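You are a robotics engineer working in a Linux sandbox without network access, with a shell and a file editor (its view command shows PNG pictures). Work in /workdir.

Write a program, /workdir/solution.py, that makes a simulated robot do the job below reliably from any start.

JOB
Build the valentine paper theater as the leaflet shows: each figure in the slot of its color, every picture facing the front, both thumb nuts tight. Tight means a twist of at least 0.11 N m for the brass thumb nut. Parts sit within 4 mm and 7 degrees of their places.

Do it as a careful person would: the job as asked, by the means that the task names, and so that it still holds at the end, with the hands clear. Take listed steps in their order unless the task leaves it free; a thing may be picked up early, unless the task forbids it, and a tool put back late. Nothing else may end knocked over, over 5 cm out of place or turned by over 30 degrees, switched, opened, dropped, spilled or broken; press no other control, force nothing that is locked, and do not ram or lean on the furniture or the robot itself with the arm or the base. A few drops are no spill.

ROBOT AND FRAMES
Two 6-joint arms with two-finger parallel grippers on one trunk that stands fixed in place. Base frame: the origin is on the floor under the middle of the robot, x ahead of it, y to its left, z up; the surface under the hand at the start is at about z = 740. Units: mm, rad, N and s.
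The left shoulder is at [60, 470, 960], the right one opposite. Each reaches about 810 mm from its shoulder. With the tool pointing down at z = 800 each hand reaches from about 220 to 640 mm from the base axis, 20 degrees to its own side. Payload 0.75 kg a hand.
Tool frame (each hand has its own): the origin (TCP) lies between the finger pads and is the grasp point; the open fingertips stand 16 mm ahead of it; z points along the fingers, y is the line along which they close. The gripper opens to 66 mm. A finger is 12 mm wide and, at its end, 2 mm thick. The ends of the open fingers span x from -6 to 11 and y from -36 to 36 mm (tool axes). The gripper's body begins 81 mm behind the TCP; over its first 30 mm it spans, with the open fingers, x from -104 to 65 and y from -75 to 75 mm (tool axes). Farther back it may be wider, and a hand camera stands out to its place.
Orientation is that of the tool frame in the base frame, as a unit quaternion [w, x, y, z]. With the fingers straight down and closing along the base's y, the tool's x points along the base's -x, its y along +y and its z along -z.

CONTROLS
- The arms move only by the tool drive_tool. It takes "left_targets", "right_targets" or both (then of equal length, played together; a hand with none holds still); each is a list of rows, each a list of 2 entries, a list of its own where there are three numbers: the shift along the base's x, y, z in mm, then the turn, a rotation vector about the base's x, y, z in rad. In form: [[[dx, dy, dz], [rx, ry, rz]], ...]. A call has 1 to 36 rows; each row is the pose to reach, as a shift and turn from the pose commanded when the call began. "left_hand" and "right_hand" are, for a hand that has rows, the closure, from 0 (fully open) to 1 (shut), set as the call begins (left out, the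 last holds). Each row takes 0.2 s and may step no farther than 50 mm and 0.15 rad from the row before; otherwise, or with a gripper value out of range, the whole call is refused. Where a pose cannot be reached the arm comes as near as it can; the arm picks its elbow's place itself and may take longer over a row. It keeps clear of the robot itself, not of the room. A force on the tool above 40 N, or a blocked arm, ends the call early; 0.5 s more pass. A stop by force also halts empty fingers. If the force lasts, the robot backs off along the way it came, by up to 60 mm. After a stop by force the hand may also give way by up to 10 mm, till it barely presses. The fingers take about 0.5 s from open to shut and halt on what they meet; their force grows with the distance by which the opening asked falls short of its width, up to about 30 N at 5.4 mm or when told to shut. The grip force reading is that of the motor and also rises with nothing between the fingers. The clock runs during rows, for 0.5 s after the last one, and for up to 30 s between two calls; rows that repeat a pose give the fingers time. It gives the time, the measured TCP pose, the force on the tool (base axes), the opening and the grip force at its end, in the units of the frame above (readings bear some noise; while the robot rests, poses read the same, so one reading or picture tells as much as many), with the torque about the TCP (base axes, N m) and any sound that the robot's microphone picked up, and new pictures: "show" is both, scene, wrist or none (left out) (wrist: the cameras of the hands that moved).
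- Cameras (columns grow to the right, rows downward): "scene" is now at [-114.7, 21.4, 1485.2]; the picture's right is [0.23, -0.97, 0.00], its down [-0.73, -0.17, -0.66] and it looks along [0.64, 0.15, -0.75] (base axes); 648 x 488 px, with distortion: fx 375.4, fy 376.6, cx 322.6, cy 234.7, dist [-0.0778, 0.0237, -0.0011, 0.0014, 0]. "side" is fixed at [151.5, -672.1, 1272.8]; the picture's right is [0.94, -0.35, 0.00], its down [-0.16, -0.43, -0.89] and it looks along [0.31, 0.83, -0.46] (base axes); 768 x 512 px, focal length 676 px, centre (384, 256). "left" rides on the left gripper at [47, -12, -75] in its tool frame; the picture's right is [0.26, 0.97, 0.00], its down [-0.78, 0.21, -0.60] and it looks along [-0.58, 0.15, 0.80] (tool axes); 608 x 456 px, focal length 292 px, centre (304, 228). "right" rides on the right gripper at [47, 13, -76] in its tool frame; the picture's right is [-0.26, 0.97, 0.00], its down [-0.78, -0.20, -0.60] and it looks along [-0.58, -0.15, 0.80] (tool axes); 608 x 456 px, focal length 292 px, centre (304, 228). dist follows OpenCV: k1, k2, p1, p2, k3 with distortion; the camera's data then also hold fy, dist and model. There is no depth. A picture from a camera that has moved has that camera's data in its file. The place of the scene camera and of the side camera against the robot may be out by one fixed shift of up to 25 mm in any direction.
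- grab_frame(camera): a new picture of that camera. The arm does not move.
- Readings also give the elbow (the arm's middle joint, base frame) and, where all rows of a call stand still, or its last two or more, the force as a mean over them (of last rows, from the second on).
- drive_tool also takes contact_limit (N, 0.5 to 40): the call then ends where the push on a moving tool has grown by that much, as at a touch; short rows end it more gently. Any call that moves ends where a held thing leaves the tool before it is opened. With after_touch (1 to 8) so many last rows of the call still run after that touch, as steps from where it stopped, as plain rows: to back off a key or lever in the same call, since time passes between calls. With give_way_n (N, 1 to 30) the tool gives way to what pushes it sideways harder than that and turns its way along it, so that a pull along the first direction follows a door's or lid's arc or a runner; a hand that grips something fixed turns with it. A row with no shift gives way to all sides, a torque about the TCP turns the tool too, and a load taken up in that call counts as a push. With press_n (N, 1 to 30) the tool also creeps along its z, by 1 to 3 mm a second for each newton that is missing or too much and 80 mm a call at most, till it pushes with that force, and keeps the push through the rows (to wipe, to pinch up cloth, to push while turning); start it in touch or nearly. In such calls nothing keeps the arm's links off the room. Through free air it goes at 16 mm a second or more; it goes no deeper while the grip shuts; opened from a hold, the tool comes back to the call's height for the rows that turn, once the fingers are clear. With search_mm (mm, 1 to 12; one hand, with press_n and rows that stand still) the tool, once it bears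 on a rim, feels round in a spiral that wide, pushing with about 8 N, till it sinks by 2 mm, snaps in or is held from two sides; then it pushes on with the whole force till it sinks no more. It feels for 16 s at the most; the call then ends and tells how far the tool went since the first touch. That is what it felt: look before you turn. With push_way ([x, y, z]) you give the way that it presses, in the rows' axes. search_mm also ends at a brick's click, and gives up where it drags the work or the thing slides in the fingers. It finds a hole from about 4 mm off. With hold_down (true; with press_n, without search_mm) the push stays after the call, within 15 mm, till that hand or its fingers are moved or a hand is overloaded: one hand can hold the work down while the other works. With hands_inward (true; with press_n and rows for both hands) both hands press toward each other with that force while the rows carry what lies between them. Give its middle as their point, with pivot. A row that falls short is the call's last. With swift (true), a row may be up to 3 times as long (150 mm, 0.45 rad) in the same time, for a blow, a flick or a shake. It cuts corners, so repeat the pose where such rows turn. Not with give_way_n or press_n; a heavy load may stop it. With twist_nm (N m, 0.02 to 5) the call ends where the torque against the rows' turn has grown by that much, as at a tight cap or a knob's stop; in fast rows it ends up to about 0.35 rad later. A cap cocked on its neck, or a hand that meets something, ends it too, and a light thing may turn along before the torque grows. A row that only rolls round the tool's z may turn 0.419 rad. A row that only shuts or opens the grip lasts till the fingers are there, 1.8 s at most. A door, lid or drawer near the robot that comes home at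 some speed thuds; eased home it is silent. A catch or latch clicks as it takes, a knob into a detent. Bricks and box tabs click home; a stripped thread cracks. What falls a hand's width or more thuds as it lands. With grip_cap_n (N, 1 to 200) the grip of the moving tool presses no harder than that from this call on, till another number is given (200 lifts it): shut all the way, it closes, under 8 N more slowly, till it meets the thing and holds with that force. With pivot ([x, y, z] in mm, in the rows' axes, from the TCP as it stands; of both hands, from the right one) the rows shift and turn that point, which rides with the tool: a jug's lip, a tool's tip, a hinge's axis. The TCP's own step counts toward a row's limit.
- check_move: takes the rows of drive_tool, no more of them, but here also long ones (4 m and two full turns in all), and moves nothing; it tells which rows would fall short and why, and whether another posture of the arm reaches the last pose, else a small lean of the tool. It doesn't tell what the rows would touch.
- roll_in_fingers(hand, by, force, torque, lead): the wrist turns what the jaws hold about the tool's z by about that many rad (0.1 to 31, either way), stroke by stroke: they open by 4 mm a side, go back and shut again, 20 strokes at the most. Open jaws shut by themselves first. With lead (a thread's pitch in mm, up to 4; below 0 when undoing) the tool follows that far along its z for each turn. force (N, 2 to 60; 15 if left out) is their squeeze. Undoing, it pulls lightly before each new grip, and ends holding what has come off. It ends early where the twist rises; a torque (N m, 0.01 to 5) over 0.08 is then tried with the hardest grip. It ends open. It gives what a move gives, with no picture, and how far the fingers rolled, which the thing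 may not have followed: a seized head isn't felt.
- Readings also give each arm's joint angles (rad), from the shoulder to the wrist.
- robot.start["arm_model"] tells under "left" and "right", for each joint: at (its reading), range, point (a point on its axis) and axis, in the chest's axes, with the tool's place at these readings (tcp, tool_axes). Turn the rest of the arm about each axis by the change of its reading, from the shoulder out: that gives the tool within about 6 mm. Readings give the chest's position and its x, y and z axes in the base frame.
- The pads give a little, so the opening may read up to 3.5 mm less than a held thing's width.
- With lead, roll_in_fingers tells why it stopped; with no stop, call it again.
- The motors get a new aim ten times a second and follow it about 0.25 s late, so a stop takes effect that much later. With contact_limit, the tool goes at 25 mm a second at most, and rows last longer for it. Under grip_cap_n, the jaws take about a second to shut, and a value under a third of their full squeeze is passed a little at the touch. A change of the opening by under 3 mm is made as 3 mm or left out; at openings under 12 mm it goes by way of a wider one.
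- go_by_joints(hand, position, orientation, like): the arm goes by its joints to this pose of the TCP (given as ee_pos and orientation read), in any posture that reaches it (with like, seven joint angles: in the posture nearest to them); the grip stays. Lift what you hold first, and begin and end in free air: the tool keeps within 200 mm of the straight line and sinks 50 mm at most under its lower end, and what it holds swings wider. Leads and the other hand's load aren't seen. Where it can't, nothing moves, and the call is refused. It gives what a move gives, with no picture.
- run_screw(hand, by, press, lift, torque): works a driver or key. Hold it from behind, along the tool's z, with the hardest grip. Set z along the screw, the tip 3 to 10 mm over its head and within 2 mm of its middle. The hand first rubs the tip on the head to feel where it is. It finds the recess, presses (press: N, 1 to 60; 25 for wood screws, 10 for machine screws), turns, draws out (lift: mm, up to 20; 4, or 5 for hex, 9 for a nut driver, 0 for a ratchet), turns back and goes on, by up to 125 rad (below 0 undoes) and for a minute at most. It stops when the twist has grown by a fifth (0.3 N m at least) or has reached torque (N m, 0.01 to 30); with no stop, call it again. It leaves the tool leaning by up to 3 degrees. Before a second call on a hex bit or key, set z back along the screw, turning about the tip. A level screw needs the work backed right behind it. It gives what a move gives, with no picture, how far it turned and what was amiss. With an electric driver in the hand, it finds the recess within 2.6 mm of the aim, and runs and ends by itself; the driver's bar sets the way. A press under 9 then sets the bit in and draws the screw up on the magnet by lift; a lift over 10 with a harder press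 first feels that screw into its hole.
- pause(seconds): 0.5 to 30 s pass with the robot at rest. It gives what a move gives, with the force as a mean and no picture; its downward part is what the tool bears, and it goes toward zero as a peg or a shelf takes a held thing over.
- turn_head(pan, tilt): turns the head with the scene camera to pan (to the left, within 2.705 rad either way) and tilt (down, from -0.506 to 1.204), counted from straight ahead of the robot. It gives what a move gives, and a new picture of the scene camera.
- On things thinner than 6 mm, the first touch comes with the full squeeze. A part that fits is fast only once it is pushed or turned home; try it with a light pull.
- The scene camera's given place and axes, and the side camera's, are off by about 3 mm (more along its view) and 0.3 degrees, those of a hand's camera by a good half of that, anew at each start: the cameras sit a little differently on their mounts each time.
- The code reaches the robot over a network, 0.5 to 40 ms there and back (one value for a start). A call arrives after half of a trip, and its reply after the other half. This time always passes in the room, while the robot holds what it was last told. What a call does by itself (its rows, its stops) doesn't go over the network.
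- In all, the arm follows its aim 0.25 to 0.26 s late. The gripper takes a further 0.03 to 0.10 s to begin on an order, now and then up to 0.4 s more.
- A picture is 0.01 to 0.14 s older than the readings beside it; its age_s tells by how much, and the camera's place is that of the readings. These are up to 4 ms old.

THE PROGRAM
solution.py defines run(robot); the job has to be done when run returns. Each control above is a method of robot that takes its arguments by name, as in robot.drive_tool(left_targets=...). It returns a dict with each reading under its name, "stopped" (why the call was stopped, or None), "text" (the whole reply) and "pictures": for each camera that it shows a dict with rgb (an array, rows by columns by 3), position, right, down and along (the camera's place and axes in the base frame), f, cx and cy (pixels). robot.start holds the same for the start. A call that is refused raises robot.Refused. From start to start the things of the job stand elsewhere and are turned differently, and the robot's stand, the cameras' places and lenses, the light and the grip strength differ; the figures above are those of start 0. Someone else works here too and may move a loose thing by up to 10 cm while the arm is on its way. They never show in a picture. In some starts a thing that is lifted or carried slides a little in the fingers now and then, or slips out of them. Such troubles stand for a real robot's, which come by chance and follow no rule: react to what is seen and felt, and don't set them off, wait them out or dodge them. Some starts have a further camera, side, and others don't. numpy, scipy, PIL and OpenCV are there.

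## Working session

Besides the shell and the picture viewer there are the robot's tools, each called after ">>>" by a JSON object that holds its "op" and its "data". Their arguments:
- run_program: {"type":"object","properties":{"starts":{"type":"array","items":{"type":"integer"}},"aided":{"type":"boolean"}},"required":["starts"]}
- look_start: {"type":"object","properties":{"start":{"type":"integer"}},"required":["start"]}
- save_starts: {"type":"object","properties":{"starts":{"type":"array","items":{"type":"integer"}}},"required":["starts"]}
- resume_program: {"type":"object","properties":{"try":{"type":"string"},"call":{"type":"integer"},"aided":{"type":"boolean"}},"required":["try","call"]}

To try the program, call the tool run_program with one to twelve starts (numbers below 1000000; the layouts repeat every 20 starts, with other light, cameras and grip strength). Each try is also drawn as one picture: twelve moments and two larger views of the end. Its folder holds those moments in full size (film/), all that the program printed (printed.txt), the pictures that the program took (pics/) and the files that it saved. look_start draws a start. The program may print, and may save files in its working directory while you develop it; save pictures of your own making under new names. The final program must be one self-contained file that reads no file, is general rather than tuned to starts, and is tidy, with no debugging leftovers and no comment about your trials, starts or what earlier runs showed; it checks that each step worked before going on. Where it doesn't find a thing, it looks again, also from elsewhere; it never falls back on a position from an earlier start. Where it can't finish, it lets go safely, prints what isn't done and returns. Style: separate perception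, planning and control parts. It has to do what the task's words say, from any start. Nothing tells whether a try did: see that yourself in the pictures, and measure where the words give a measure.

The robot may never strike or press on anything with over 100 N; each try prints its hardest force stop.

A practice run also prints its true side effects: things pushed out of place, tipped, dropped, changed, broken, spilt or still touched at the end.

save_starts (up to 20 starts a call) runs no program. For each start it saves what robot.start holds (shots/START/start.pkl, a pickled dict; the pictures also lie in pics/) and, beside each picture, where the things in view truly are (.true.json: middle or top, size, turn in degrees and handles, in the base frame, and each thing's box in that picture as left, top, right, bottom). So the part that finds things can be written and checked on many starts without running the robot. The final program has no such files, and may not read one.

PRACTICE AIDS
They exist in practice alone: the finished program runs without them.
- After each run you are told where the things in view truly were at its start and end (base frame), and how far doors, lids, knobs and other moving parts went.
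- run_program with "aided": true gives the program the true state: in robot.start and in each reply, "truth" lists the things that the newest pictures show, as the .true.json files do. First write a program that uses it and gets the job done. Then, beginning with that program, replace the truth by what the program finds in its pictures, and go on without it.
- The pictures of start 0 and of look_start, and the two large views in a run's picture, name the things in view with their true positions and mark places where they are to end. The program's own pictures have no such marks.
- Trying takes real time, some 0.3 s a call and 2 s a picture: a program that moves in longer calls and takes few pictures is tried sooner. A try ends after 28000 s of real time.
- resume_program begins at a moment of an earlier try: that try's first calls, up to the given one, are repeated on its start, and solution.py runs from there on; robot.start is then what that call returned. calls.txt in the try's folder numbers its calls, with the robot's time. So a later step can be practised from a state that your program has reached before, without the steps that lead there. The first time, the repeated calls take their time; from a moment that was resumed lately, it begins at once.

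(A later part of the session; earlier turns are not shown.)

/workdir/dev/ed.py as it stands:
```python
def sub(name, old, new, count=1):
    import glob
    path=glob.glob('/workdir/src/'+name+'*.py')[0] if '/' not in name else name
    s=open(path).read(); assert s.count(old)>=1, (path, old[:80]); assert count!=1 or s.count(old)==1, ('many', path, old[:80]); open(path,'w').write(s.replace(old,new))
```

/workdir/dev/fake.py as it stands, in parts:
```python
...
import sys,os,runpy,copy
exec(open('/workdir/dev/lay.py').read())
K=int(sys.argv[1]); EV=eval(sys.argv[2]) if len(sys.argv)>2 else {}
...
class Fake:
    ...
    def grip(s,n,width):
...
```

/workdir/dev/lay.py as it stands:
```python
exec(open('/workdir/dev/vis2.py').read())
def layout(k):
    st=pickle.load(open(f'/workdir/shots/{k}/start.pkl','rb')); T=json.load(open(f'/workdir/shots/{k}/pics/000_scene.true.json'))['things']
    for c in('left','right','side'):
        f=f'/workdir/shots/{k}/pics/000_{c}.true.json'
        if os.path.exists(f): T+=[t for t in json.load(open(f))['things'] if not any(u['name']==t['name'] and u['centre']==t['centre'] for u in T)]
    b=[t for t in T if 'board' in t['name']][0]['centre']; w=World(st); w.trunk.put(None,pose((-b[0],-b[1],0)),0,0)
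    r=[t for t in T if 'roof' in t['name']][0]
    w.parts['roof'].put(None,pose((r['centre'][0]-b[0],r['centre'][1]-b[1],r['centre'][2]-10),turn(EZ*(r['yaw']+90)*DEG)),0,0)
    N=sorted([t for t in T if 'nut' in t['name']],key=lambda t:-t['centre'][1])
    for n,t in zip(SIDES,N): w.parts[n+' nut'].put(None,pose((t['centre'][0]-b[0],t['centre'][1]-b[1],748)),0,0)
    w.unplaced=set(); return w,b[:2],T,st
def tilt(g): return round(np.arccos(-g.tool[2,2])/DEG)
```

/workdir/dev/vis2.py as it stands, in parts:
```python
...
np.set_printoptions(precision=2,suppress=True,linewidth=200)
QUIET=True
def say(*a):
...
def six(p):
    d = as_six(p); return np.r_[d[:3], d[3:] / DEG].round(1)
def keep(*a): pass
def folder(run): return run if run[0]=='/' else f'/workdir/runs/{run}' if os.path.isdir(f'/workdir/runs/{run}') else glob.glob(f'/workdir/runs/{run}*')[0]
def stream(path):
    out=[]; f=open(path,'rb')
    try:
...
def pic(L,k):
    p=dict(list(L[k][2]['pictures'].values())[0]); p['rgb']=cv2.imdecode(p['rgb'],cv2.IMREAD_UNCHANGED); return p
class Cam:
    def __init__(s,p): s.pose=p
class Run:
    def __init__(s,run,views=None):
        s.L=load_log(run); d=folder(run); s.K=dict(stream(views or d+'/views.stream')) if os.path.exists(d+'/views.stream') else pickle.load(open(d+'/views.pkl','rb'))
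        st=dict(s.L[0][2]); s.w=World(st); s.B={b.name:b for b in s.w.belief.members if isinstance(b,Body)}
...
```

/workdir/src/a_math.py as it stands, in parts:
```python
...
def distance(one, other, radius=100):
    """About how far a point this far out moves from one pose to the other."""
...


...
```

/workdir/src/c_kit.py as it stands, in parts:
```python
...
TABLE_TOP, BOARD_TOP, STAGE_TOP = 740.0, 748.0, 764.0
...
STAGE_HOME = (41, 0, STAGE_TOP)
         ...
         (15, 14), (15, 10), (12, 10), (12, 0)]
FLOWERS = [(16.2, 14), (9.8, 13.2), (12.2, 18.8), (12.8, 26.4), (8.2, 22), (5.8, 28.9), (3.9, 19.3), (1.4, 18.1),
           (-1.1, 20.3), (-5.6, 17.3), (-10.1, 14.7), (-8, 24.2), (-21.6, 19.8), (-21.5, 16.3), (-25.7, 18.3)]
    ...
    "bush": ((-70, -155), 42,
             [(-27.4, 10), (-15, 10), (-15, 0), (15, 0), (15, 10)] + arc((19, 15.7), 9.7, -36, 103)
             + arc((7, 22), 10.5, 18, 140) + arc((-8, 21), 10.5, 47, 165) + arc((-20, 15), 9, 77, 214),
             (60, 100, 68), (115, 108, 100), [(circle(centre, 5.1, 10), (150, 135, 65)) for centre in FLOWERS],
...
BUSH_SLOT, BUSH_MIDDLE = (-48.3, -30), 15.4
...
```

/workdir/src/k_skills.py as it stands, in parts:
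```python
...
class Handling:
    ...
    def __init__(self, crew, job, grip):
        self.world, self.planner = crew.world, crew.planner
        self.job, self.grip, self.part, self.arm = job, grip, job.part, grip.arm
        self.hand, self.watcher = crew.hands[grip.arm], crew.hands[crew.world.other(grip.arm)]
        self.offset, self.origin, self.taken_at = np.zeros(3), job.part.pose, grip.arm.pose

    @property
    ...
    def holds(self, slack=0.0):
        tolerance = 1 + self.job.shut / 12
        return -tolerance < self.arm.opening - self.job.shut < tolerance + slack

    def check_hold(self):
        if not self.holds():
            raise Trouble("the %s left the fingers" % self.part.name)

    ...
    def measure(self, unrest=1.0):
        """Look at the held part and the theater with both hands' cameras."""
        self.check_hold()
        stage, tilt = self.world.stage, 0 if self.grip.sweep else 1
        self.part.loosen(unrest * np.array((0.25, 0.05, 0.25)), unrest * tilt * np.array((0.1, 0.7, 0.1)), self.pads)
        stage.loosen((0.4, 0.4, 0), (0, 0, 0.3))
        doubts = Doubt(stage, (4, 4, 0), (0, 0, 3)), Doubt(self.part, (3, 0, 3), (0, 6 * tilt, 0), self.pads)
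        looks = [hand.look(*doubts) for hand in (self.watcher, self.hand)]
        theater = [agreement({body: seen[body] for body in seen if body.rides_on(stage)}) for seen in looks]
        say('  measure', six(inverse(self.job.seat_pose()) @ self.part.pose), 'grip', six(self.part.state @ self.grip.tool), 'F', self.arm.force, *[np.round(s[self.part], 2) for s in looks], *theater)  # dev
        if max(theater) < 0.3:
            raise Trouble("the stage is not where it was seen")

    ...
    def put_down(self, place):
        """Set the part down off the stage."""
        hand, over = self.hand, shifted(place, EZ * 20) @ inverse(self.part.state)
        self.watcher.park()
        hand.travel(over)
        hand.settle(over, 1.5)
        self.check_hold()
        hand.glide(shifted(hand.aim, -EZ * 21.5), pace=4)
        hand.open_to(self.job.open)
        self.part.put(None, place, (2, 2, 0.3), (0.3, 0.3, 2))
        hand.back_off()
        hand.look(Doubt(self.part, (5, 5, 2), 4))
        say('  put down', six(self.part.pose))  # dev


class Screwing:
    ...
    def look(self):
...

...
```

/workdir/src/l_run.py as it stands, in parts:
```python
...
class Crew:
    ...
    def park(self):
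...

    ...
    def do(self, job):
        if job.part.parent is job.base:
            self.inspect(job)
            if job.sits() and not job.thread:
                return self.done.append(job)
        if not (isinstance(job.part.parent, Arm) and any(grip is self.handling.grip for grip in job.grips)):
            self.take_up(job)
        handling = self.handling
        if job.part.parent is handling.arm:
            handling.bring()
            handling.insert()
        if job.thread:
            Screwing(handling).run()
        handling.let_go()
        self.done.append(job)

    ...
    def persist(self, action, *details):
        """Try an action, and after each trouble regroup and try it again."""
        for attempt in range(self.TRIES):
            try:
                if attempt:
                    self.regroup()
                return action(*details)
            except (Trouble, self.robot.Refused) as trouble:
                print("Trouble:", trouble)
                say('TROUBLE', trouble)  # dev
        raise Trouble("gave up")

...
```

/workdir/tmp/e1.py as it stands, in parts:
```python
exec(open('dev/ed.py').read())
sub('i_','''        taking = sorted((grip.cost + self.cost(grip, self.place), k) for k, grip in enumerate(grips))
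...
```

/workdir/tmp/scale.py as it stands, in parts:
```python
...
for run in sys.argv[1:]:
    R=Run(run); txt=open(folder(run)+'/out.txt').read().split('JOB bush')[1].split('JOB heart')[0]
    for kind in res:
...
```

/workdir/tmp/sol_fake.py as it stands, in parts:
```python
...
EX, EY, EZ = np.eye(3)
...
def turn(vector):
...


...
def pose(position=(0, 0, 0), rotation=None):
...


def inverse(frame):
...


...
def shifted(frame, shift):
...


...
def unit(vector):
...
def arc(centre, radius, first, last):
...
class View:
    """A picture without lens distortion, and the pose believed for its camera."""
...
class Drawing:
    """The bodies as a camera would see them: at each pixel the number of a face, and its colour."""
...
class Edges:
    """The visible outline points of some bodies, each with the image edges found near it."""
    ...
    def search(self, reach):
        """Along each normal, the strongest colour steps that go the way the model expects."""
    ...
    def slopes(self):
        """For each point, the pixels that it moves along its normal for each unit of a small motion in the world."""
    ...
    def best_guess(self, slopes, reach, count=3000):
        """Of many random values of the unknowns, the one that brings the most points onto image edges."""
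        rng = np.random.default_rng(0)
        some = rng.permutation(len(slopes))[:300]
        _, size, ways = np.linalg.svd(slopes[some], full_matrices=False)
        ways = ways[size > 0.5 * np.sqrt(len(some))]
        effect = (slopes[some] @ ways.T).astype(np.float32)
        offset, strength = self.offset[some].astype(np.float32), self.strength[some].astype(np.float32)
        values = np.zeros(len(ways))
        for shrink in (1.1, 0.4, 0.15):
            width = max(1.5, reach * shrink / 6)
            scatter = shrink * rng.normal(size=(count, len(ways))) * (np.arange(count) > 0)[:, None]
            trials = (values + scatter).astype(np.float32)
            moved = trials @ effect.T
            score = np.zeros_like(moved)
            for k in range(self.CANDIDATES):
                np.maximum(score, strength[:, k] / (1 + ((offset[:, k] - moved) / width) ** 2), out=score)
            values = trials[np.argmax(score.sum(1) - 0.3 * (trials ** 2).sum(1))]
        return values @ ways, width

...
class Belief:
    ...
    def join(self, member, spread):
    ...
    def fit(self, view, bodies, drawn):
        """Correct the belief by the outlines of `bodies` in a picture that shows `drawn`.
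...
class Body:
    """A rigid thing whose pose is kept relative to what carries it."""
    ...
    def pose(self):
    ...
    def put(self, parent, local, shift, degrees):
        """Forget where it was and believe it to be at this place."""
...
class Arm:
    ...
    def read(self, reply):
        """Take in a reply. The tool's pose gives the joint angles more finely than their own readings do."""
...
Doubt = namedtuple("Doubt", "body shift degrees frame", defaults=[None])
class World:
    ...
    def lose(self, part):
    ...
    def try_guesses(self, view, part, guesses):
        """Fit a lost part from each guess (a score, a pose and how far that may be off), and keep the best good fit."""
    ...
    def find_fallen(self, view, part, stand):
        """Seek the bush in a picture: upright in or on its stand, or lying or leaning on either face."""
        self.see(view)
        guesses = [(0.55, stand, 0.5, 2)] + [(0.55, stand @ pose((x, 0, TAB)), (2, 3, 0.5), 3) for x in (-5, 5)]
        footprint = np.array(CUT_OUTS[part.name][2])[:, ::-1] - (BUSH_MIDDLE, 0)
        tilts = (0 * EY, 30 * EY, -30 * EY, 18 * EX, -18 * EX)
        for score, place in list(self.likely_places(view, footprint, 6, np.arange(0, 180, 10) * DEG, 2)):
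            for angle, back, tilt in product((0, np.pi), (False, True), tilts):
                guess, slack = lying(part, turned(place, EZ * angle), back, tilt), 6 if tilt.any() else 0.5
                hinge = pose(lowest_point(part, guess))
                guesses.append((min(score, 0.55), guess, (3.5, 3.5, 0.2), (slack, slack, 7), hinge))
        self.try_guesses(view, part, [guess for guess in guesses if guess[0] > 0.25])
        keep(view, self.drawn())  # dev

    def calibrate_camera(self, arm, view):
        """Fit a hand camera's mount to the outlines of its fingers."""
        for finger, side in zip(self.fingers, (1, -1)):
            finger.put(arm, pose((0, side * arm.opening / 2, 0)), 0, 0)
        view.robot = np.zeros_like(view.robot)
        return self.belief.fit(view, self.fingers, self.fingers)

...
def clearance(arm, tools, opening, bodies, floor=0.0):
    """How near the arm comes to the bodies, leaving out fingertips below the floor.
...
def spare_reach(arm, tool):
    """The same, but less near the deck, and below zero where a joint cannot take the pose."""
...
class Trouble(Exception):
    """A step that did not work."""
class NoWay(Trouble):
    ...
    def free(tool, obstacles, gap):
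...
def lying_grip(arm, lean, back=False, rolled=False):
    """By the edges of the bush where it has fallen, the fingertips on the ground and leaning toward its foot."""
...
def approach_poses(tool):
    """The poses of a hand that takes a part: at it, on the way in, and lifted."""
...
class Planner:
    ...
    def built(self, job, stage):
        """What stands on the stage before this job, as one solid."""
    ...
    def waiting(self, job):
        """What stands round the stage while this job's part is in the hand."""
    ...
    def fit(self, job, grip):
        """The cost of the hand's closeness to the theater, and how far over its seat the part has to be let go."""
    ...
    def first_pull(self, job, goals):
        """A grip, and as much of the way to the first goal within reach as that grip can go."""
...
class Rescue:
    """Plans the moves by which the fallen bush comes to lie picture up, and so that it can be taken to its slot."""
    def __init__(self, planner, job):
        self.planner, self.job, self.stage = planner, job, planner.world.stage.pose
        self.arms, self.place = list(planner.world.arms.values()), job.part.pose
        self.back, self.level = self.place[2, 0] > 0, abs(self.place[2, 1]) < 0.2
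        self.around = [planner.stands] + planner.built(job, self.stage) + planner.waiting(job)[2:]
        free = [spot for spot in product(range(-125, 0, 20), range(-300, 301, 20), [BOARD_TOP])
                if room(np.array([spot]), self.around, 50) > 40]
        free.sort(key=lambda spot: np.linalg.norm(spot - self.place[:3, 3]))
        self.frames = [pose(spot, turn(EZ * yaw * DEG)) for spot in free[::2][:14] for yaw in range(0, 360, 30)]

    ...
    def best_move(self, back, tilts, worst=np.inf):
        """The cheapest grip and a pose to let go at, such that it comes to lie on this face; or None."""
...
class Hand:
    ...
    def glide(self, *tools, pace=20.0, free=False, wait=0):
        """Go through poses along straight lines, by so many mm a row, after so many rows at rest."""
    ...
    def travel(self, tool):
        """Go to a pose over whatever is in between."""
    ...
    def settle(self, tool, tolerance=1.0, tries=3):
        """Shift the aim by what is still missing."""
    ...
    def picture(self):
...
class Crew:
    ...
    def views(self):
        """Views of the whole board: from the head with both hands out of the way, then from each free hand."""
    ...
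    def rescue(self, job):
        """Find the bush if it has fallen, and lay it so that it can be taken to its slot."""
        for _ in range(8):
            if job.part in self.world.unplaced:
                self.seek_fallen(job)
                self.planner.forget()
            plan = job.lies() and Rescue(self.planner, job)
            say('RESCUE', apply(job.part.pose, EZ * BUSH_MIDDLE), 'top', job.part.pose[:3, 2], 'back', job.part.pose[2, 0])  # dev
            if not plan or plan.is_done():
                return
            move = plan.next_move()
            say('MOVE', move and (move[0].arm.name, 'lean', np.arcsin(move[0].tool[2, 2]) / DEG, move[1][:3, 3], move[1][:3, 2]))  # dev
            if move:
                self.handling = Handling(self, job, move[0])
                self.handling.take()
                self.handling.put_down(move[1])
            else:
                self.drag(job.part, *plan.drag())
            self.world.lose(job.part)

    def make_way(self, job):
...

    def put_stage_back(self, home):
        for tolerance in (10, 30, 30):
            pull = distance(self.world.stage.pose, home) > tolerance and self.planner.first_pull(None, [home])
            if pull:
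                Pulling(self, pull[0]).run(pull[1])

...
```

```bash
cd /workdir; export OMP_NUM_THREADS=1 OPENBLAS_NUM_THREADS=1; cat > tmp/rdbg.py <<'E'
exec(open('/workdir/dev/lay.py').read())
exec(open('/workdir/dev/vis2.py').read().split('QUIET=True')[1].split('class Cam')[0].replace('def say','def say_').replace('def keep','def keep_'))
for run,k0 in (('029_start412',733),('029_start403',693),('029_start418',661),('029_start418',690)):
    K=dict(stream(folder(run)+'/views.stream')); B=K[k0]['bodies']
    w,b,T,st=layout(int(run[-3:])%20); P=Planner(w); job=next(j for j in P.jobs if j.may_lie)
    for j in P.jobs[:P.jobs.index(job)]: j.part.put(w.stage,j.seat,0,0)
    w.stage.put(None,B['stage'],0,0); job.part.put(None,B['bush'],0,0); R=Rescue(P,job)
    print(run,'stage',six(B['stage']),'bush',six(B['bush']),R.level,R.back,len(R.frames))
    for arm in R.arms:
        for rolled in (False,True):
            row=[]
            for lean in range(-45,46,15):
                g=lying_grip(arm,lean,R.back,rolled); tool=R.place@g.tool; ps=approach_poses(tool)
                row.append('%4.0f/%4.1f/%4.1f/%4.1f'%(min(spare_reach(arm,p) for p in ps),clearance(arm,ps[:3],66,P.waiting(job),BOARD_TOP+12),clearance(arm,ps[:2],66,[P.stands]),clearance(arm,ps,66,P.built(job,R.stage))))
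            print('  ',arm.name[0],int(rolled),' | '.join(row))
    print('  turning',R.best_move(False,(-75,75),2) is not None)
E
python3 tmp/rdbg.py
```

```text
029_start412 stage [ -7.7  -1.2 764.   -0.    0.   -7.3] bush [-117.8  -84.8  752.7   50.7  -84.    44.1] True True 168
   l 0 -100/13.2/14.5/-10.3 |  -17/13.1/14.5/-10.4 |  -45/13.3/14.5/-2.6 |  -80/13.4/14.4/14.5 | -119/13.1/14.1/14.5 | -157/13.0/13.9/14.5 | -192/-10.8/13.7/14.5
   l 1 -100/ 5.8/ 5.8/-10.5 |  -14/13.0/14.5/-10.5 |  -41/13.1/14.5/-10.3 |  -76/13.6/14.4/ 1.4 | -114/13.1/14.1/ 6.0 | -153/13.9/13.9/14.5 | -189/ 8.0/13.5/14.5
   r 0 -100/13.2/14.5/-10.3 | -100/13.1/14.5/-10.4 | -100/13.3/14.5/-2.6 |  121/13.4/14.4/ 9.7 |   91/13.1/14.1/14.5 | -100/13.0/13.9/14.5 |   41/-10.8/13.7/14.5
   r 1 -100/ 5.8/ 5.8/-10.5 |   48/13.0/14.5/-10.5 |  108/13.1/14.5/-10.3 |  126/13.6/14.4/ 1.4 |  108/13.1/14.1/ 6.0 | -100/13.9/13.9/14.5 | -100/12.0/13.5/14.5
  turning False
029_start403 stage [ -4.7 -26.3 764.    0.    0.  -12.5] bush [ -67.4 -159.   767.9   -0.4  126.6    2.3] True False 168
   l 0  -49/ 9.5/ 9.5/-8.5 |  -82/ 9.6/ 9.6/-10.4 | -117/ 9.6/ 9.5/-10.5 | -150/ 6.9/ 6.9/-10.5 | -182/-10.1/-10.1/-10.5 | -209/-24.4/-6.8/-10.5 | -231/-40.5/-10.8/-12.4
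   l 1  -46/ 9.4/ 9.4/-8.8 |  -78/ 9.4/ 9.4/-10.1 | -113/ 9.5/ 9.4/-10.4 | -147/ 9.3/ 9.3/-10.5 | -179/-2.8/-2.8/-10.5 | -206/-13.5/-11.4/-10.5 | -229/-39.5/-11.3/-11.7
   r 0  101/ 9.5/ 9.5/-8.5 |   59/ 9.6/ 9.6/-10.4 |   13/ 9.6/ 9.5/-10.5 |  -31/ 6.9/ 6.9/-10.5 |  -71/-10.1/-10.1/-10.5 | -105/-24.4/-6.8/-10.5 | -133/-40.5/-10.8/-12.4
   r 1  106/ 9.4/ 9.4/-8.8 |   64/ 9.4/ 9.4/-10.1 |   18/ 9.5/ 9.4/-10.4 |  -26/ 9.3/ 9.3/-10.5 |  -67/-2.8/-2.8/-10.5 | -102/-13.5/-7.9/-10.5 | -131/-39.5/-11.3/-11.7
  turning False
029_start418 stage [ 20.8   0.1 764.   -0.    0.   -3.5] bush [ -69.3 -149.   767.6    0.4 -125.2   -2.1] True True 168
   l 0 -125/ 7.0/ 6.6/ 3.9 |  -99/ 7.2/ 6.6/14.5 |  -80/ 6.7/ 6.6/14.5 |  -68/ 6.8/ 6.6/14.5 |  -75/-5.2/ 6.7/14.5 |  -75/-24.5/ 6.6/14.5 |  -75/-17.9/ 6.7/14.5
   l 1 -128/ 6.9/ 6.6/-2.7 | -101/ 7.2/ 6.6/14.5 |  -82/ 6.8/ 6.6/14.5 |  -69/ 6.7/ 6.6/14.5 |  -62/ 6.9/ 6.6/14.5 |  -62/-4.2/ 6.7/14.5 |  -69/-24.4/ 6.7/14.5
   r 0  112/ 7.0/ 6.6/ 3.9 |   50/ 7.2/ 6.6/14.5 |  -11/ 6.7/ 6.6/14.5 |  -59/ 6.8/ 6.6/14.5 |  -75/-5.2/ 6.7/14.5 |  -75/-24.5/ 6.6/14.5 |  -75/-17.9/ 6.7/14.5
   r 1  156/ 6.9/ 6.6/-2.7 |  116/ 7.2/ 6.6/14.5 |   79/ 6.8/ 6.6/14.5 |   34/ 6.7/ 6.6/14.5 |   -6/ 6.9/ 6.6/14.5 |  -23/-3.5/ 6.7/14.5 |  -68/-24.5/ 6.7/14.5
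  turning False
029_start418 stage [ 20.8   0.  764.   -0.    0.   -3.5] bush [ -76.2 -149.3  761.4   -0.6 -112.    -5.4] True True 168
   l 0 -155/ 8.1/ 8.1/-3.0 | -126/10.0/10.0/14.0 |  -99/11.5/11.4/14.5 |  -78/11.1/ 9.7/14.5 |  -69/12.0/ 9.1/14.5 |  -75/-12.5/ 9.4/14.5 |  -75/-23.9/11.1/14.5
   l 1 -158/ 7.4/ 7.4/-4.6 | -129/ 8.7/ 8.7/ 4.6 | -102/10.0/ 9.9/14.5 |  -81/ 9.8/ 8.7/14.5 |  -66/ 9.5/ 8.3/14.5 |  -57/10.8/ 8.9/14.5 |  -56/-11.5/10.7/14.5
   r 0  149/ 8.1/ 8.1/-3.0 |   91/10.0/10.0/14.0 |   31/11.5/11.4/14.5 |  -29/11.1/ 9.7/14.5 |  -69/12.0/ 9.1/14.5 |  -75/-12.5/ 9.4/14.5 |  -75/-23.9/11.1/14.5
   r 1  145/ 7.4/ 7.4/-4.6 |  136/ 8.7/ 8.7/ 4.6 |   99/10.0/ 9.9/14.5 |   63/ 9.8/ 8.7/14.5 |   17/ 9.5/ 8.3/14.5 |  -22/10.8/ 8.9/14.5 |  -40/-9.9/10.7/14.5
  turning False
```

```bash
cd /workdir; export OMP_NUM_THREADS=1 OPENBLAS_NUM_THREADS=1; cat > tmp/resid.py <<'E'
exec(open('dev/vis2.py').read())
import re
rows=[]
for run in sys.argv[1:]:
    R=Run(run); txt=open(folder(run)+'/out.txt').read().split('JOB bush')[1].split('JOB heart')[0]
    for kind in ('approach','left'):
        for k in [int(m) for m in re.findall(r'^(\d+)   '+kind+' ',txt,re.M)][:2]:
            w=R.w; b=w.belief; P=R.K[k]['bodies']; D=[]
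            b.covariance[:]=0
            for n,p in P.items(): x=R.B[n]; x.put(None,p,0,0); D.append(x)
            bush=R.B['bush']
            bush.put(None,P['stage']@pose((-48.3,-30,-10)) if kind=='left' else pose((-70,-155,752)),0,0)
            cam=w.head; cam.put(None,R.K[k]['pose'],2,1); v=View(pic(R.L,k),cam)
            b.fit(v,[x for x in D[1:] if x is not bush and (kind=='approach' and x.name=='board' or kind=='left' and x.name!='board')],D)
            v.pose=cam.pose; E=Edges(v,Drawing(v,D),[bush],2.0); E.search(3)
            j=np.argmax(E.strength*np.exp(-E.offset**2/4),1); off=E.offset[np.arange(len(j)),j]; s=E.strength[np.arange(len(j)),j]
            sl=E.slopes()[:,:3]@bush.pose[:3,:3]; loc=bush.shape.samples[E.index,:3]
            rows.append(np.c_[loc,sl,off,s,np.full(len(j),kind=='left')][s>0.3])
A=np.concatenate(rows); F=np.array(FLOWERS)
d=np.linalg.norm(A[:,None,1:3]-F,axis=2); isf=(abs(d.min(1)-2.55)<0.3)
for kind in (0,1):
  print('kind',kind); S=[]
  for i,f in enumerate(F):
    a=A[isf&(d.argmin(1)==i)&(A[:,8]==kind)]
    if len(a)<20: continue
    rad=((a[:,1:3]-f)/2.55*a[:,4:6]).sum(1); x=np.linalg.lstsq(np.c_[a[:,4:6],rad],a[:,6],rcond=None)[0]; S.append([*f,*x,len(a)])
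  S=np.array(S); print(S[:,[0,1,2,3,4]].round(2).T)
  o=A[~isf&(A[:,8]==kind)]
  for name,c,r in (('a',(19,15.7),9.7),('b',(7,22),10.5),('c',(-8,21),10.5),('d',(-20,15),9)):
    for x in (-1.5,1.5):
      a=o[(abs(np.linalg.norm(o[:,1:3]-c,axis=1)-r/2*2)<0.4)&(abs(o[:,0]-x)<0.2)&(o[:,2]>10.5)]
      if len(a)>10: rad=(unit(a[:,1:3]-c)*a[:,4:6]).sum(1); print(name,x,len(a),np.round(np.median(a[:,6]/rad),2))
  a=o[abs(o[:,2]-10)<0.1]; print('bottom',len(a),np.round(np.median(a[:,6]/a[:,5]),2) if len(a) else '')
E
python3 tmp/resid.py 029_start410 029_start430 029_start406 029_start415 029_start417 029_start435 026_start204 026_start205 026_start212; grep -n "^def arc" -A4 src/*.py;  grep -n "^def circle" -A3 src/*.py
```

```text
kind 0
[[ 1.62e+01  9.80e+00  1.22e+01  1.28e+01  8.20e+00  5.80e+00  3.90e+00  1.40e+00 -1.10e+00 -5.60e+00 -1.01e+01 -8.00e+00 -2.16e+01 -2.15e+01 -2.57e+01]
 [ 1.40e+01  1.32e+01  1.88e+01  2.64e+01  2.20e+01  2.89e+01  1.93e+01  1.81e+01  2.03e+01  1.73e+01  1.47e+01  2.42e+01  1.98e+01  1.63e+01  1.83e+01]
 [-4.00e-02  6.00e-02  5.00e-02  3.00e-01  1.60e-01  9.00e-02 -6.00e-02  2.70e-01  2.00e-01  2.10e-01  3.60e-01  2.20e-01 -3.98e+10  3.70e-01  2.60e-01]
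 [ 3.70e-01  3.30e-01  3.40e-01  4.00e-01  2.20e-01  1.60e-01 -7.00e-02  7.80e-01  2.90e-01  3.20e-01  3.80e-01  2.10e-01 -5.48e+10  3.90e-01  3.10e-01]
 [-0.00e+00 -4.00e-02 -3.00e-02  1.30e-01 -1.00e-02  2.00e-02  2.90e-01  4.40e-01 -9.00e-02 -3.00e-02 -7.00e-02 -1.00e-02  2.20e+10  1.00e-02 -1.40e-01]]
a -1.5 252 0.43
a 1.5 68 0.7
b -1.5 232 0.4
b 1.5 87 0.64
c -1.5 218 0.38
c 1.5 79 0.58
d -1.5 180 -0.09
d 1.5 32 0.09
bottom 246 -0.02
kind 1
[[ 16.2    9.8   12.2   12.8    8.2    5.8    3.9    1.4   -1.1   -5.6  -10.1   -8.   -21.5  -25.7 ]
 [ 14.    13.2   18.8   26.4   22.    28.9   19.3   18.1   20.3   17.3   14.7   24.2   16.3   18.3 ]
 [ -0.22  -0.17  -0.13   0.    -0.03  -0.12  -0.32   0.1    0.    -0.07   0.09  -0.05   0.05   0.22]
 [  0.52   0.47   0.51   0.54   0.4    0.36   0.1    1.02   0.36   0.48   0.55   0.43   0.53   0.44]
 [ -0.03  -0.07  -0.07   0.05  -0.02   0.     0.3    0.53  -0.02  -0.02  -0.05  -0.02  -0.01  -0.06]]
a -1.5 92 0.48
a 1.5 26 0.85
b -1.5 71 0.51
b 1.5 20 0.78
c -1.5 52 0.55
c 1.5 11 0.82
d -1.5 28 0.24
d 1.5 13 0.34
bottom 135 0.12
src/b_shape.py:80:def arc(centre, radius, first, last):
src/b_shape.py-81-    angles = np.linspace(first, last, 8)[:-1] * DEG
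src/b_shape.py-82-    return list(np.array(centre, float) + radius * np.c_[np.cos(angles), np.sin(angles)])
src/b_shape.py-83-
src/b_shape.py-84-
src/b_shape.py:75:def circle(centre, diameter, count=20):
src/b_shape.py-76-    angles = np.arange(count) * 2 * np.pi / count
src/b_shape.py-77-    return np.array(centre, float) + diameter / 2 * np.c_[np.cos(angles), np.sin(angles)]
src/b_shape.py-78-
```

```bash
cd /workdir; export OMP_NUM_THREADS=1 OPENBLAS_NUM_THREADS=1; python3 - <<'E'
exec(open('dev/ed.py').read())
import numpy as np,re
C=[((19,16),10),((7,22),11),((-8,21),11),((-20,15),9)]
ang=[]
for (c,r),(e,s) in zip(C,C[1:]):
    c=complex(*c); e=complex(*e); d=abs(e-c); a=np.arccos((r*r+d*d-s*s)/(2*r*d)); p=c+r*np.exp(1j*(np.angle(e-c)-a))
    ang.append((round(np.degrees(np.angle(p-c))%360),round(np.degrees(np.angle(p-e)))))
print(ang)
sub('c_','''arc((19, 15.7), 9.7, -36, 103)
             + arc((7, 22), 10.5, 18, 140) + arc((-8, 21), 10.5, 47, 165) + arc((-20, 15), 9, 77, 214),''',
f'''arc((19, 16), 10, -37, {ang[0][0]})
             + arc((7, 22), 11, {ang[0][1]}, {ang[1][0]}) + arc((-8, 21), 11, {ang[1][1]}, {ang[2][0]}) + arc((-20, 15), 9, {ang[2][1]}, 214),''')
s=open('src/c_kit.py').read()
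old=re.search(r'FLOWERS = \[.*?\]\n',s,re.S)[0]
F=np.array(eval(old.split('=')[1]))+(0.05,0.35); F[:,0]*=0.997
items=['(%g, %g)'%(round(a,1),round(b,1)) for a,b in F]
sub('c_',old,'FLOWERS = ['+', '.join(items[:8])+',\n           '+', '.join(items[8:])+']\n')
E
python3 tmp/scale.py 029_start410 029_start430 029_start406 029_start415 029_start417 029_start435 026_start204 026_start205 026_start212; awk 'length>120' src/c_kit.py
```

```text
[(100, 21), (137, 51), (165, 81)]
approach
[  0.35   0.1   -0.17   0.38 125.79   0.3    0.78   0.86] [0.11 0.05 0.05 0.12 9.77 0.1  0.03 0.01]
left
[  0.1   -0.17   0.09   0.1  134.28   0.08   0.65   0.79] [0.15 0.24 0.06 0.14 2.12 0.1  0.03 0.01]
```

```bash
cd /workdir; export OMP_NUM_THREADS=1 OPENBLAS_NUM_THREADS=1; grep -E "^5[0-9][0-9] " runs/029_start426/out.txt | grep -E "JOB|TROUBLE|closed|lifted|left \[|PULL|inspect" | cut -c1-150 | head -14; python3 - <<'E'
exec(open('dev/ed.py').read())
sub('d_','''        _, size, ways = np.linalg.svd(slopes[some], full_matrices=False)
        ways = ways[size > 0.5 * np.sqrt(len(some))]
''','''        size, ways = np.linalg.eigh(slopes[some].T @ slopes[some])
        ways = ways.T[size > 0.25 * len(some)]
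''')
sub('l_','except (Trouble, self.robot.Refused) as trouble:','except (Trouble, self.robot.Refused, np.linalg.LinAlgError) as trouble:')
sub('g_','''guesses.append((min(score, 0.55), guess, (3.5, 3.5, 0.2), (slack, slack, 7), hinge))''',
'''guesses.append((min(score, 0.55) - slack / 80, guess, (3.5, 3.5, 0.2), (slack, slack, 7), hinge))''')
sub('g_','''    def calibrate_camera(''','''    def find_rolled(self, view, part, angle):
        """Seek the held bush, which has rolled in its plane by about this angle, either way and about either end."""
        arm, pivots = part.parent, [np.array((0, y, BUSH_MIDDLE)) for y in (-28, 0, 28)]
        guesses = [(0.6, part.pose @ pose(pivot, turn(EX * angle * way)) @ pose(-pivot), (2, 3, 3), (5, 6, 2))
                   for pivot in pivots for way in (1, -1)]
        self.lose(part)
        self.try_guesses(view, part, guesses)
        self.unplaced.discard(part)
        part.put(arm, inverse(arm.pose) @ part.pose, 0.5, 0.5)

    def calibrate_camera(''')
sub('k_','''        self.offset, self.origin, self.taken_at = np.zeros(3), job.part.pose, grip.arm.pose
''','''        self.offset, self.origin, self.taken_at, self.width = np.zeros(3), job.part.pose, grip.arm.pose, job.shut
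''')
sub('k_','''        tolerance = 1 + self.job.shut / 12
        return -tolerance < self.arm.opening - self.job.shut < tolerance + slack

    def check_hold(self):
        if not self.holds():
''','''        tolerance = 1 + self.width / 12
        return -tolerance < self.arm.opening - self.width < tolerance + slack

    def can_go_on(self, job):
        """Whether the part is in the fingers as this job needs it."""
        return self.part.parent is self.arm and self.width == job.shut and any(self.grip is one for one in job.grips)

    def check_hold(self):
        if self.job.may_lie and 0.65 * self.width < self.arm.opening < self.width - 1.5:
            self.width = self.arm.opening
            self.world.find_rolled(self.hand.picture(), self.part, np.arccos(self.width / self.job.shut))
            raise Trouble("the %s has turned in the fingers" % self.part.name)
        if not self.holds():
''')
sub('k_','''        doubts = Doubt(stage, (4, 4, 0), (0, 0, 3)), Doubt(self.part, (3, 0, 3), (0, 6 * tilt, 0), self.pads)
''','''        turning = 6 if self.job.may_lie else 6 * tilt * EY
        doubts = Doubt(stage, (4, 4, 0), (0, 0, 3)), Doubt(self.part, (3, 0, 3), turning, self.pads)
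''')
sub('k_','''        hand, over = self.hand, shifted(place, EZ * 20) @ inverse(self.part.state)
        self.watcher.park()
        hand.travel(over)
        hand.settle(over, 1.5)
        self.check_hold()
        hand.glide(shifted(hand.aim, -EZ * 21.5), pace=4)
''','''        hand, over = self.hand, shifted(place, EZ * 20)
        self.watcher.park()
        hand.travel(over @ inverse(self.part.state))
        self.check_hold()
        hand.look()
        hand.glide(shifted(over, -EZ * 6) @ inverse(self.part.state), pace=4)
        hand.settle(shifted(over, -EZ * 6) @ inverse(self.part.state), 0.8)
        hand.glide(shifted(hand.aim, -EZ * 15.5), pace=4)
''')
sub('l_','''        if not (isinstance(job.part.parent, Arm) and any(grip is self.handling.grip for grip in job.grips)):
''','''        if not (self.handling and self.handling.can_go_on(job)):
''')
sub('i_','''for spot in free[::2][:14] for yaw''','''for spot in free[::2][:40] for yaw''')
E
sed -n '/def rescue/,/def make_way/p' src/l_run.py | head -3; cat dev/fallen.py
```

```text
508   left [ 0.1 -0.3 -0.  -0.   0.1  0.2] [367.     0.85] [231.     0.58] stage [ -4.3 -48.3 764.   -0.    0.  -30.1]
509 JOB blue flat right 3.32 tilt 38.0 sweep 0.0 drop 0 skew -12
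518   closed 4.4 [ 0.1 -0.7 -0.4 -0.1 -0.1 -0.2] [-2.1 -1.5  3.8]
520 TROUBLE the right arm stopped: stopped in row 6 (right hand): the held thing left the tool; the commanded pose is now the measured one
525 JOB blue flat right 3.33 tilt 38.0 sweep 0.0 drop 0 skew -12
534   closed 4.4 [-0.4 -0.3 -0.4  0.1  0.2 -0.9] [11.1  0.5  0.7]
535   lifted [-5.52 -1.71  0.58] 3.5 [  3.1  -1.7 -10.6]
536   lifted [-8.66  0.69  3.28] 3.0 [  2.5   0.  -15.6]
537   lifted [-2.51  5.53 46.53] 1.8 [-0.5  0.8 -2.3]
563   left [ 1.8  0.3  0.5 -0.4 -1.1 -0. ] [39.    0.78] [215.     0.64] stage [ -4.8 -49.  764.   -0.    0.  -30.2]
564 PULL right [-44.2 -71.   52.4   0.  130.    0. ] [ -5. -39. -20.] [ -5. -26. -10.] [ -5.   0. -10.] [-5. 13.  0.] [-5. 26. 10.] [-5. 39. 20.] [-5.
585 PULL right [-44.2 -71.   32.4   0.  130.    0. ] [-5.  0.  0.] [-5. 13.  0.] [-5. 26. 10.] [-5. 39. 20.] [-5. 52. 30.]
    def rescue(self, job):
        """Find the bush if it has fallen, and lay it so that it can be taken to its slot."""
        for _ in range(8):
exec(open('/workdir/dev/vis2.py').read())
cases=eval(sys.argv[1]); tiles=[]
for run,k0,n in cases:
    R=Run(run); w=R.w
    for k in [k for k in sorted(R.K) if k>=k0][:n]:
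        P=R.K[k]['bodies']; w.unplaced=set(w.parts.values())
        for name,p in P.items():
            if name!='bush': R.B[name].put(None,p,0,0); w.unplaced.discard(R.B[name])
        cam=Body(w.belief,'cam',None,R.K[k]['pose'],None,3,0.5); v=View(pic(R.L,k),cam); part=w.parts['bush']
        C=[]; say=lambda *a: C.append(a) if 'candidate' in a[0] else None; t0=time.time()
        w.find_fallen(v,part,pose((-70,-155,752))); C.sort(key=lambda c:-c[3])
        T=[x for x in R.L[k][2].get('truth',[]) if 'bush' in x['name']]; b=[x for x in R.L[0][2]['truth'] if 'stage' in x['name'] or 'board' in x['name']]
        b=np.array(b[0]['centre'][:2])-((41,0) if 'stage' in b[0]['name'] else (0,0))
        print(run,k,list(R.L[k][2]['pictures'])[0],'found' if part not in w.unplaced else 'no',apply(part.pose,EZ*16.2).round(),round(np.arccos(part.pose[2,2])/DEG),round(part.pose[2,0],2),'|',[(np.array(x['centre'])-(*b,0),x['tilt']) for x in T],np.round([c[3] for c in C[:4]],2),round(time.time()-t0,1))
        if len(sys.argv)>2:
            v.pose=cam.pose; E=Edges(v,Drawing(v,w.drawn()),[part,w.board]); E.search(3); ag=(E.strength*np.exp(-0.5*(E.offset/0.8)**2)).sum(1)*3
            c=np.clip(v.project(apply(part.pose,EZ*16)).astype(int),60,[v.width-60,v.height-60]); tiles.append(overlay(v,E,ag,4,(c[0]-60,c[1]-60,c[0]+60,c[1]+60),flip=False))
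if tiles: cv2.imwrite('tmp/o.png',np.hstack(tiles)[:,:,::-1])
```

```bash
cd /workdir; export OMP_NUM_THREADS=1 OPENBLAS_NUM_THREADS=1; python3 - <<'E'
exec(open('dev/ed.py').read())
sub('l_','''                self.handling.put_down(move[1])
            else:
''','''                self.handling.put_down(move[1])
            elif distance(self.world.stage.pose, pose(STAGE_HOME)) > 30:
                self.put_stage_back(pose(STAGE_HOME), job)
            else:
''')
sub('l_','''    def put_stage_back(self, home):
        for tolerance in (10, 30, 30):
            pull = distance(self.world.stage.pose, home) > tolerance and self.planner.first_pull(None, [home])
''','''    def put_stage_back(self, home, job=None):
        for tolerance in (10, 30, 30):
            pull = distance(self.world.stage.pose, home) > tolerance and self.planner.first_pull(job, [home])
''')
E
grep -n "^def distance" -A5 src/a_math.py; python3 dev/fallen.py "[('029_start412',714,1),('029_start412',733,1),('029_start412',692,1),('029_start401',703,1),('029_start401',795,1),('029_start401',683,1),('029_start418',661,1),('029_start418',690,1),('029_start403',673,1),('029_start412',662,1)]"
cat > tmp/roll.py <<'E'
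exec(open('/workdir/dev/vis2.py').read())
QUIET=False
R=Run('029_start426'); w=R.w
for k in (1206,1213):
    P=R.K[k]['bodies']; w.unplaced=set(w.parts.values())
    for name,p in P.items(): R.B[name].put(None,p,0,0); w.unplaced.discard(R.B[name])
    cam=Body(w.belief,'cam',None,R.K[k]['pose'],None,0.3,0.1); v=View(pic(R.L,k),cam); part=w.parts['bush']; arm=w.arms['right']
    part.put(arm,inverse(arm.pose)@part.pose,0,0); print(six(part.pose))
    w.find_rolled(v,part,np.arccos(51.6/56.4)); print(six(part.pose))
E
python3 tmp/roll.py
```

```text
85:def distance(one, other, radius=100):
86-    """About how far a point this far out moves from one pose to the other."""
87-    return np.dot(apart(one, other), (1, radius))
88-
89-
90-def along(way, spacing=12):
029_start412 714 right found [-123. -103.  750.] 91 1.0 | [(array([-123., -103.,  749.]), 90)] [1.31 1.28 1.27 1.24] 4.1
029_start412 733 right found [-125.  -98.  750.] 91 1.0 | [(array([-125.,  -98.,  749.]), 90)] [1.32 1.27 1.27 1.26] 4.1
029_start412 692 right found [ -97. -152.  749.] 90 1.0 | [(array([ -97., -152.,  749.]), 90)] [1.29 1.24 1.22 1.22] 3.8
029_start401 703 right found [ -23. -197.  749.] 90 -1.0 | [(array([ -22., -197.,  749.]), 90)] [1.23 1.19 1.18 1.17] 2.5
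029_start401 795 right found [-125. -119.  749.] 90 -1.0 | [(array([-124., -119.,  749.]), 90)] [1.21 1.19 1.15 1.15] 2.9
029_start401 683 right found [ -53. -158.  758.] 124 -0.82 | [(array([ -52., -158.,  758.]), 125)] [1.14 0.95 0.92 0.81] 2.5
029_start418 661 right no [ -70. -155.  768.] 0 0.0 | [(array([ -84., -150.,  760.]), 133)] [0.96 0.79 0.77 0.73] 4.5
029_start418 690 right found [ -91. -148.  756.] 113 0.92 | [(array([ -92., -149.,  757.]), 118)] [1.09 0.84 0.82 0.8 ] 4.7
029_start403 673 right found [ -73. -155.  768.] 4 0.07 | [(array([ -74., -152.,  778.]), 0)] [1.03 0.97 0.78 0.62] 3.7
029_start412 662 right found [ -67. -157.  778.] 1 0.01 | [(array([ -67., -159.,  778.]), 0)] [1.25 1.22 0.99 0.43] 1.8
[-41.3 -38.2 762.8   0.4  -0.4  -2.1]
   candidate bush 0.6 1.32 [-39.8 -31.5 770.3  26.2  -1.6  -1.9]
   candidate bush 0.6 0.68 [-42.9 -43.9 757.1 -18.    3.9  -1.4]
   candidate bush 0.6 1.32 [-39.8 -31.5 770.1  26.3  -1.2  -1.9]
   candidate bush 0.6 0.74 [-37.1 -44.9 760.6 -21.1   6.4  -2.2]
   candidate bush 0.6 0.72 [-40.4 -31.5 756.6  20.1   5.6   0.8]
   candidate bush 0.6 0.72 [-40.6 -42.  776.8 -22.3   8.1  -2.8]
[-39.8 -31.5 770.3  26.2  -1.6  -1.9]
[-43.9 -39.2 759.4   0.3  -0.6  -2.1]
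   candidate bush 0.6 1.21 [-42.4 -32.4 767.3  26.3  -1.8  -2. ]
   candidate bush 0.6 0.72 [-44.9 -47.7 750.7 -17.8   1.6  -3.3]
   candidate bush 0.6 1.19 [-42.8 -32.3 767.1  26.4  -0.4  -1.8]
   candidate bush 0.6 0.75 [-39.8 -45.8 757.5 -20.9   8.6  -3.1]
   candidate bush 0.6 0.27 [-42.6 -34.8 749.6  37.6   0.8  -1.5]
   candidate bush 0.6 0.7 [-47.9 -46.3 769.5 -16.2  -0.6  -2.1]
[-42.4 -32.4 767.3  26.3  -1.8  -2. ]
```

```bash
cd /workdir; ls; ls src bak | head -60; wc -l src/*.py; ls runs | tail -20
```

```text
__pycache__
bak
dev
pics
runs
shots
solution.py
src
start0
tmp
bak:
c5a
src_025
src_026
src_028
src_029
src_2129
src_c7a

src:
a_math.py
b_shape.py
c_kit.py
d_vision.py
e_belief.py
f_arm.py
g_world.py
h_plan.py
i_jobs.py
j_hand.py
k_skills.py
l_run.py
   103 src/a_math.py
    88 src/b_shape.py
   181 src/c_kit.py
   216 src/d_vision.py
   120 src/e_belief.py
   128 src/f_arm.py
   236 src/g_world.py
   168 src/h_plan.py
   478 src/i_jobs.py
   165 src/j_hand.py
   381 src/k_skills.py
   281 src/l_run.py
  2545 total
028_start322
028_start324
028_start326
028_start327
028_start330
028_start334
028_start335
028_start336
029_start401
029_start403
029_start406
029_start410
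029_start412
029_start415
029_start417
029_start418
029_start426
029_start430
029_start435
029_start437
```

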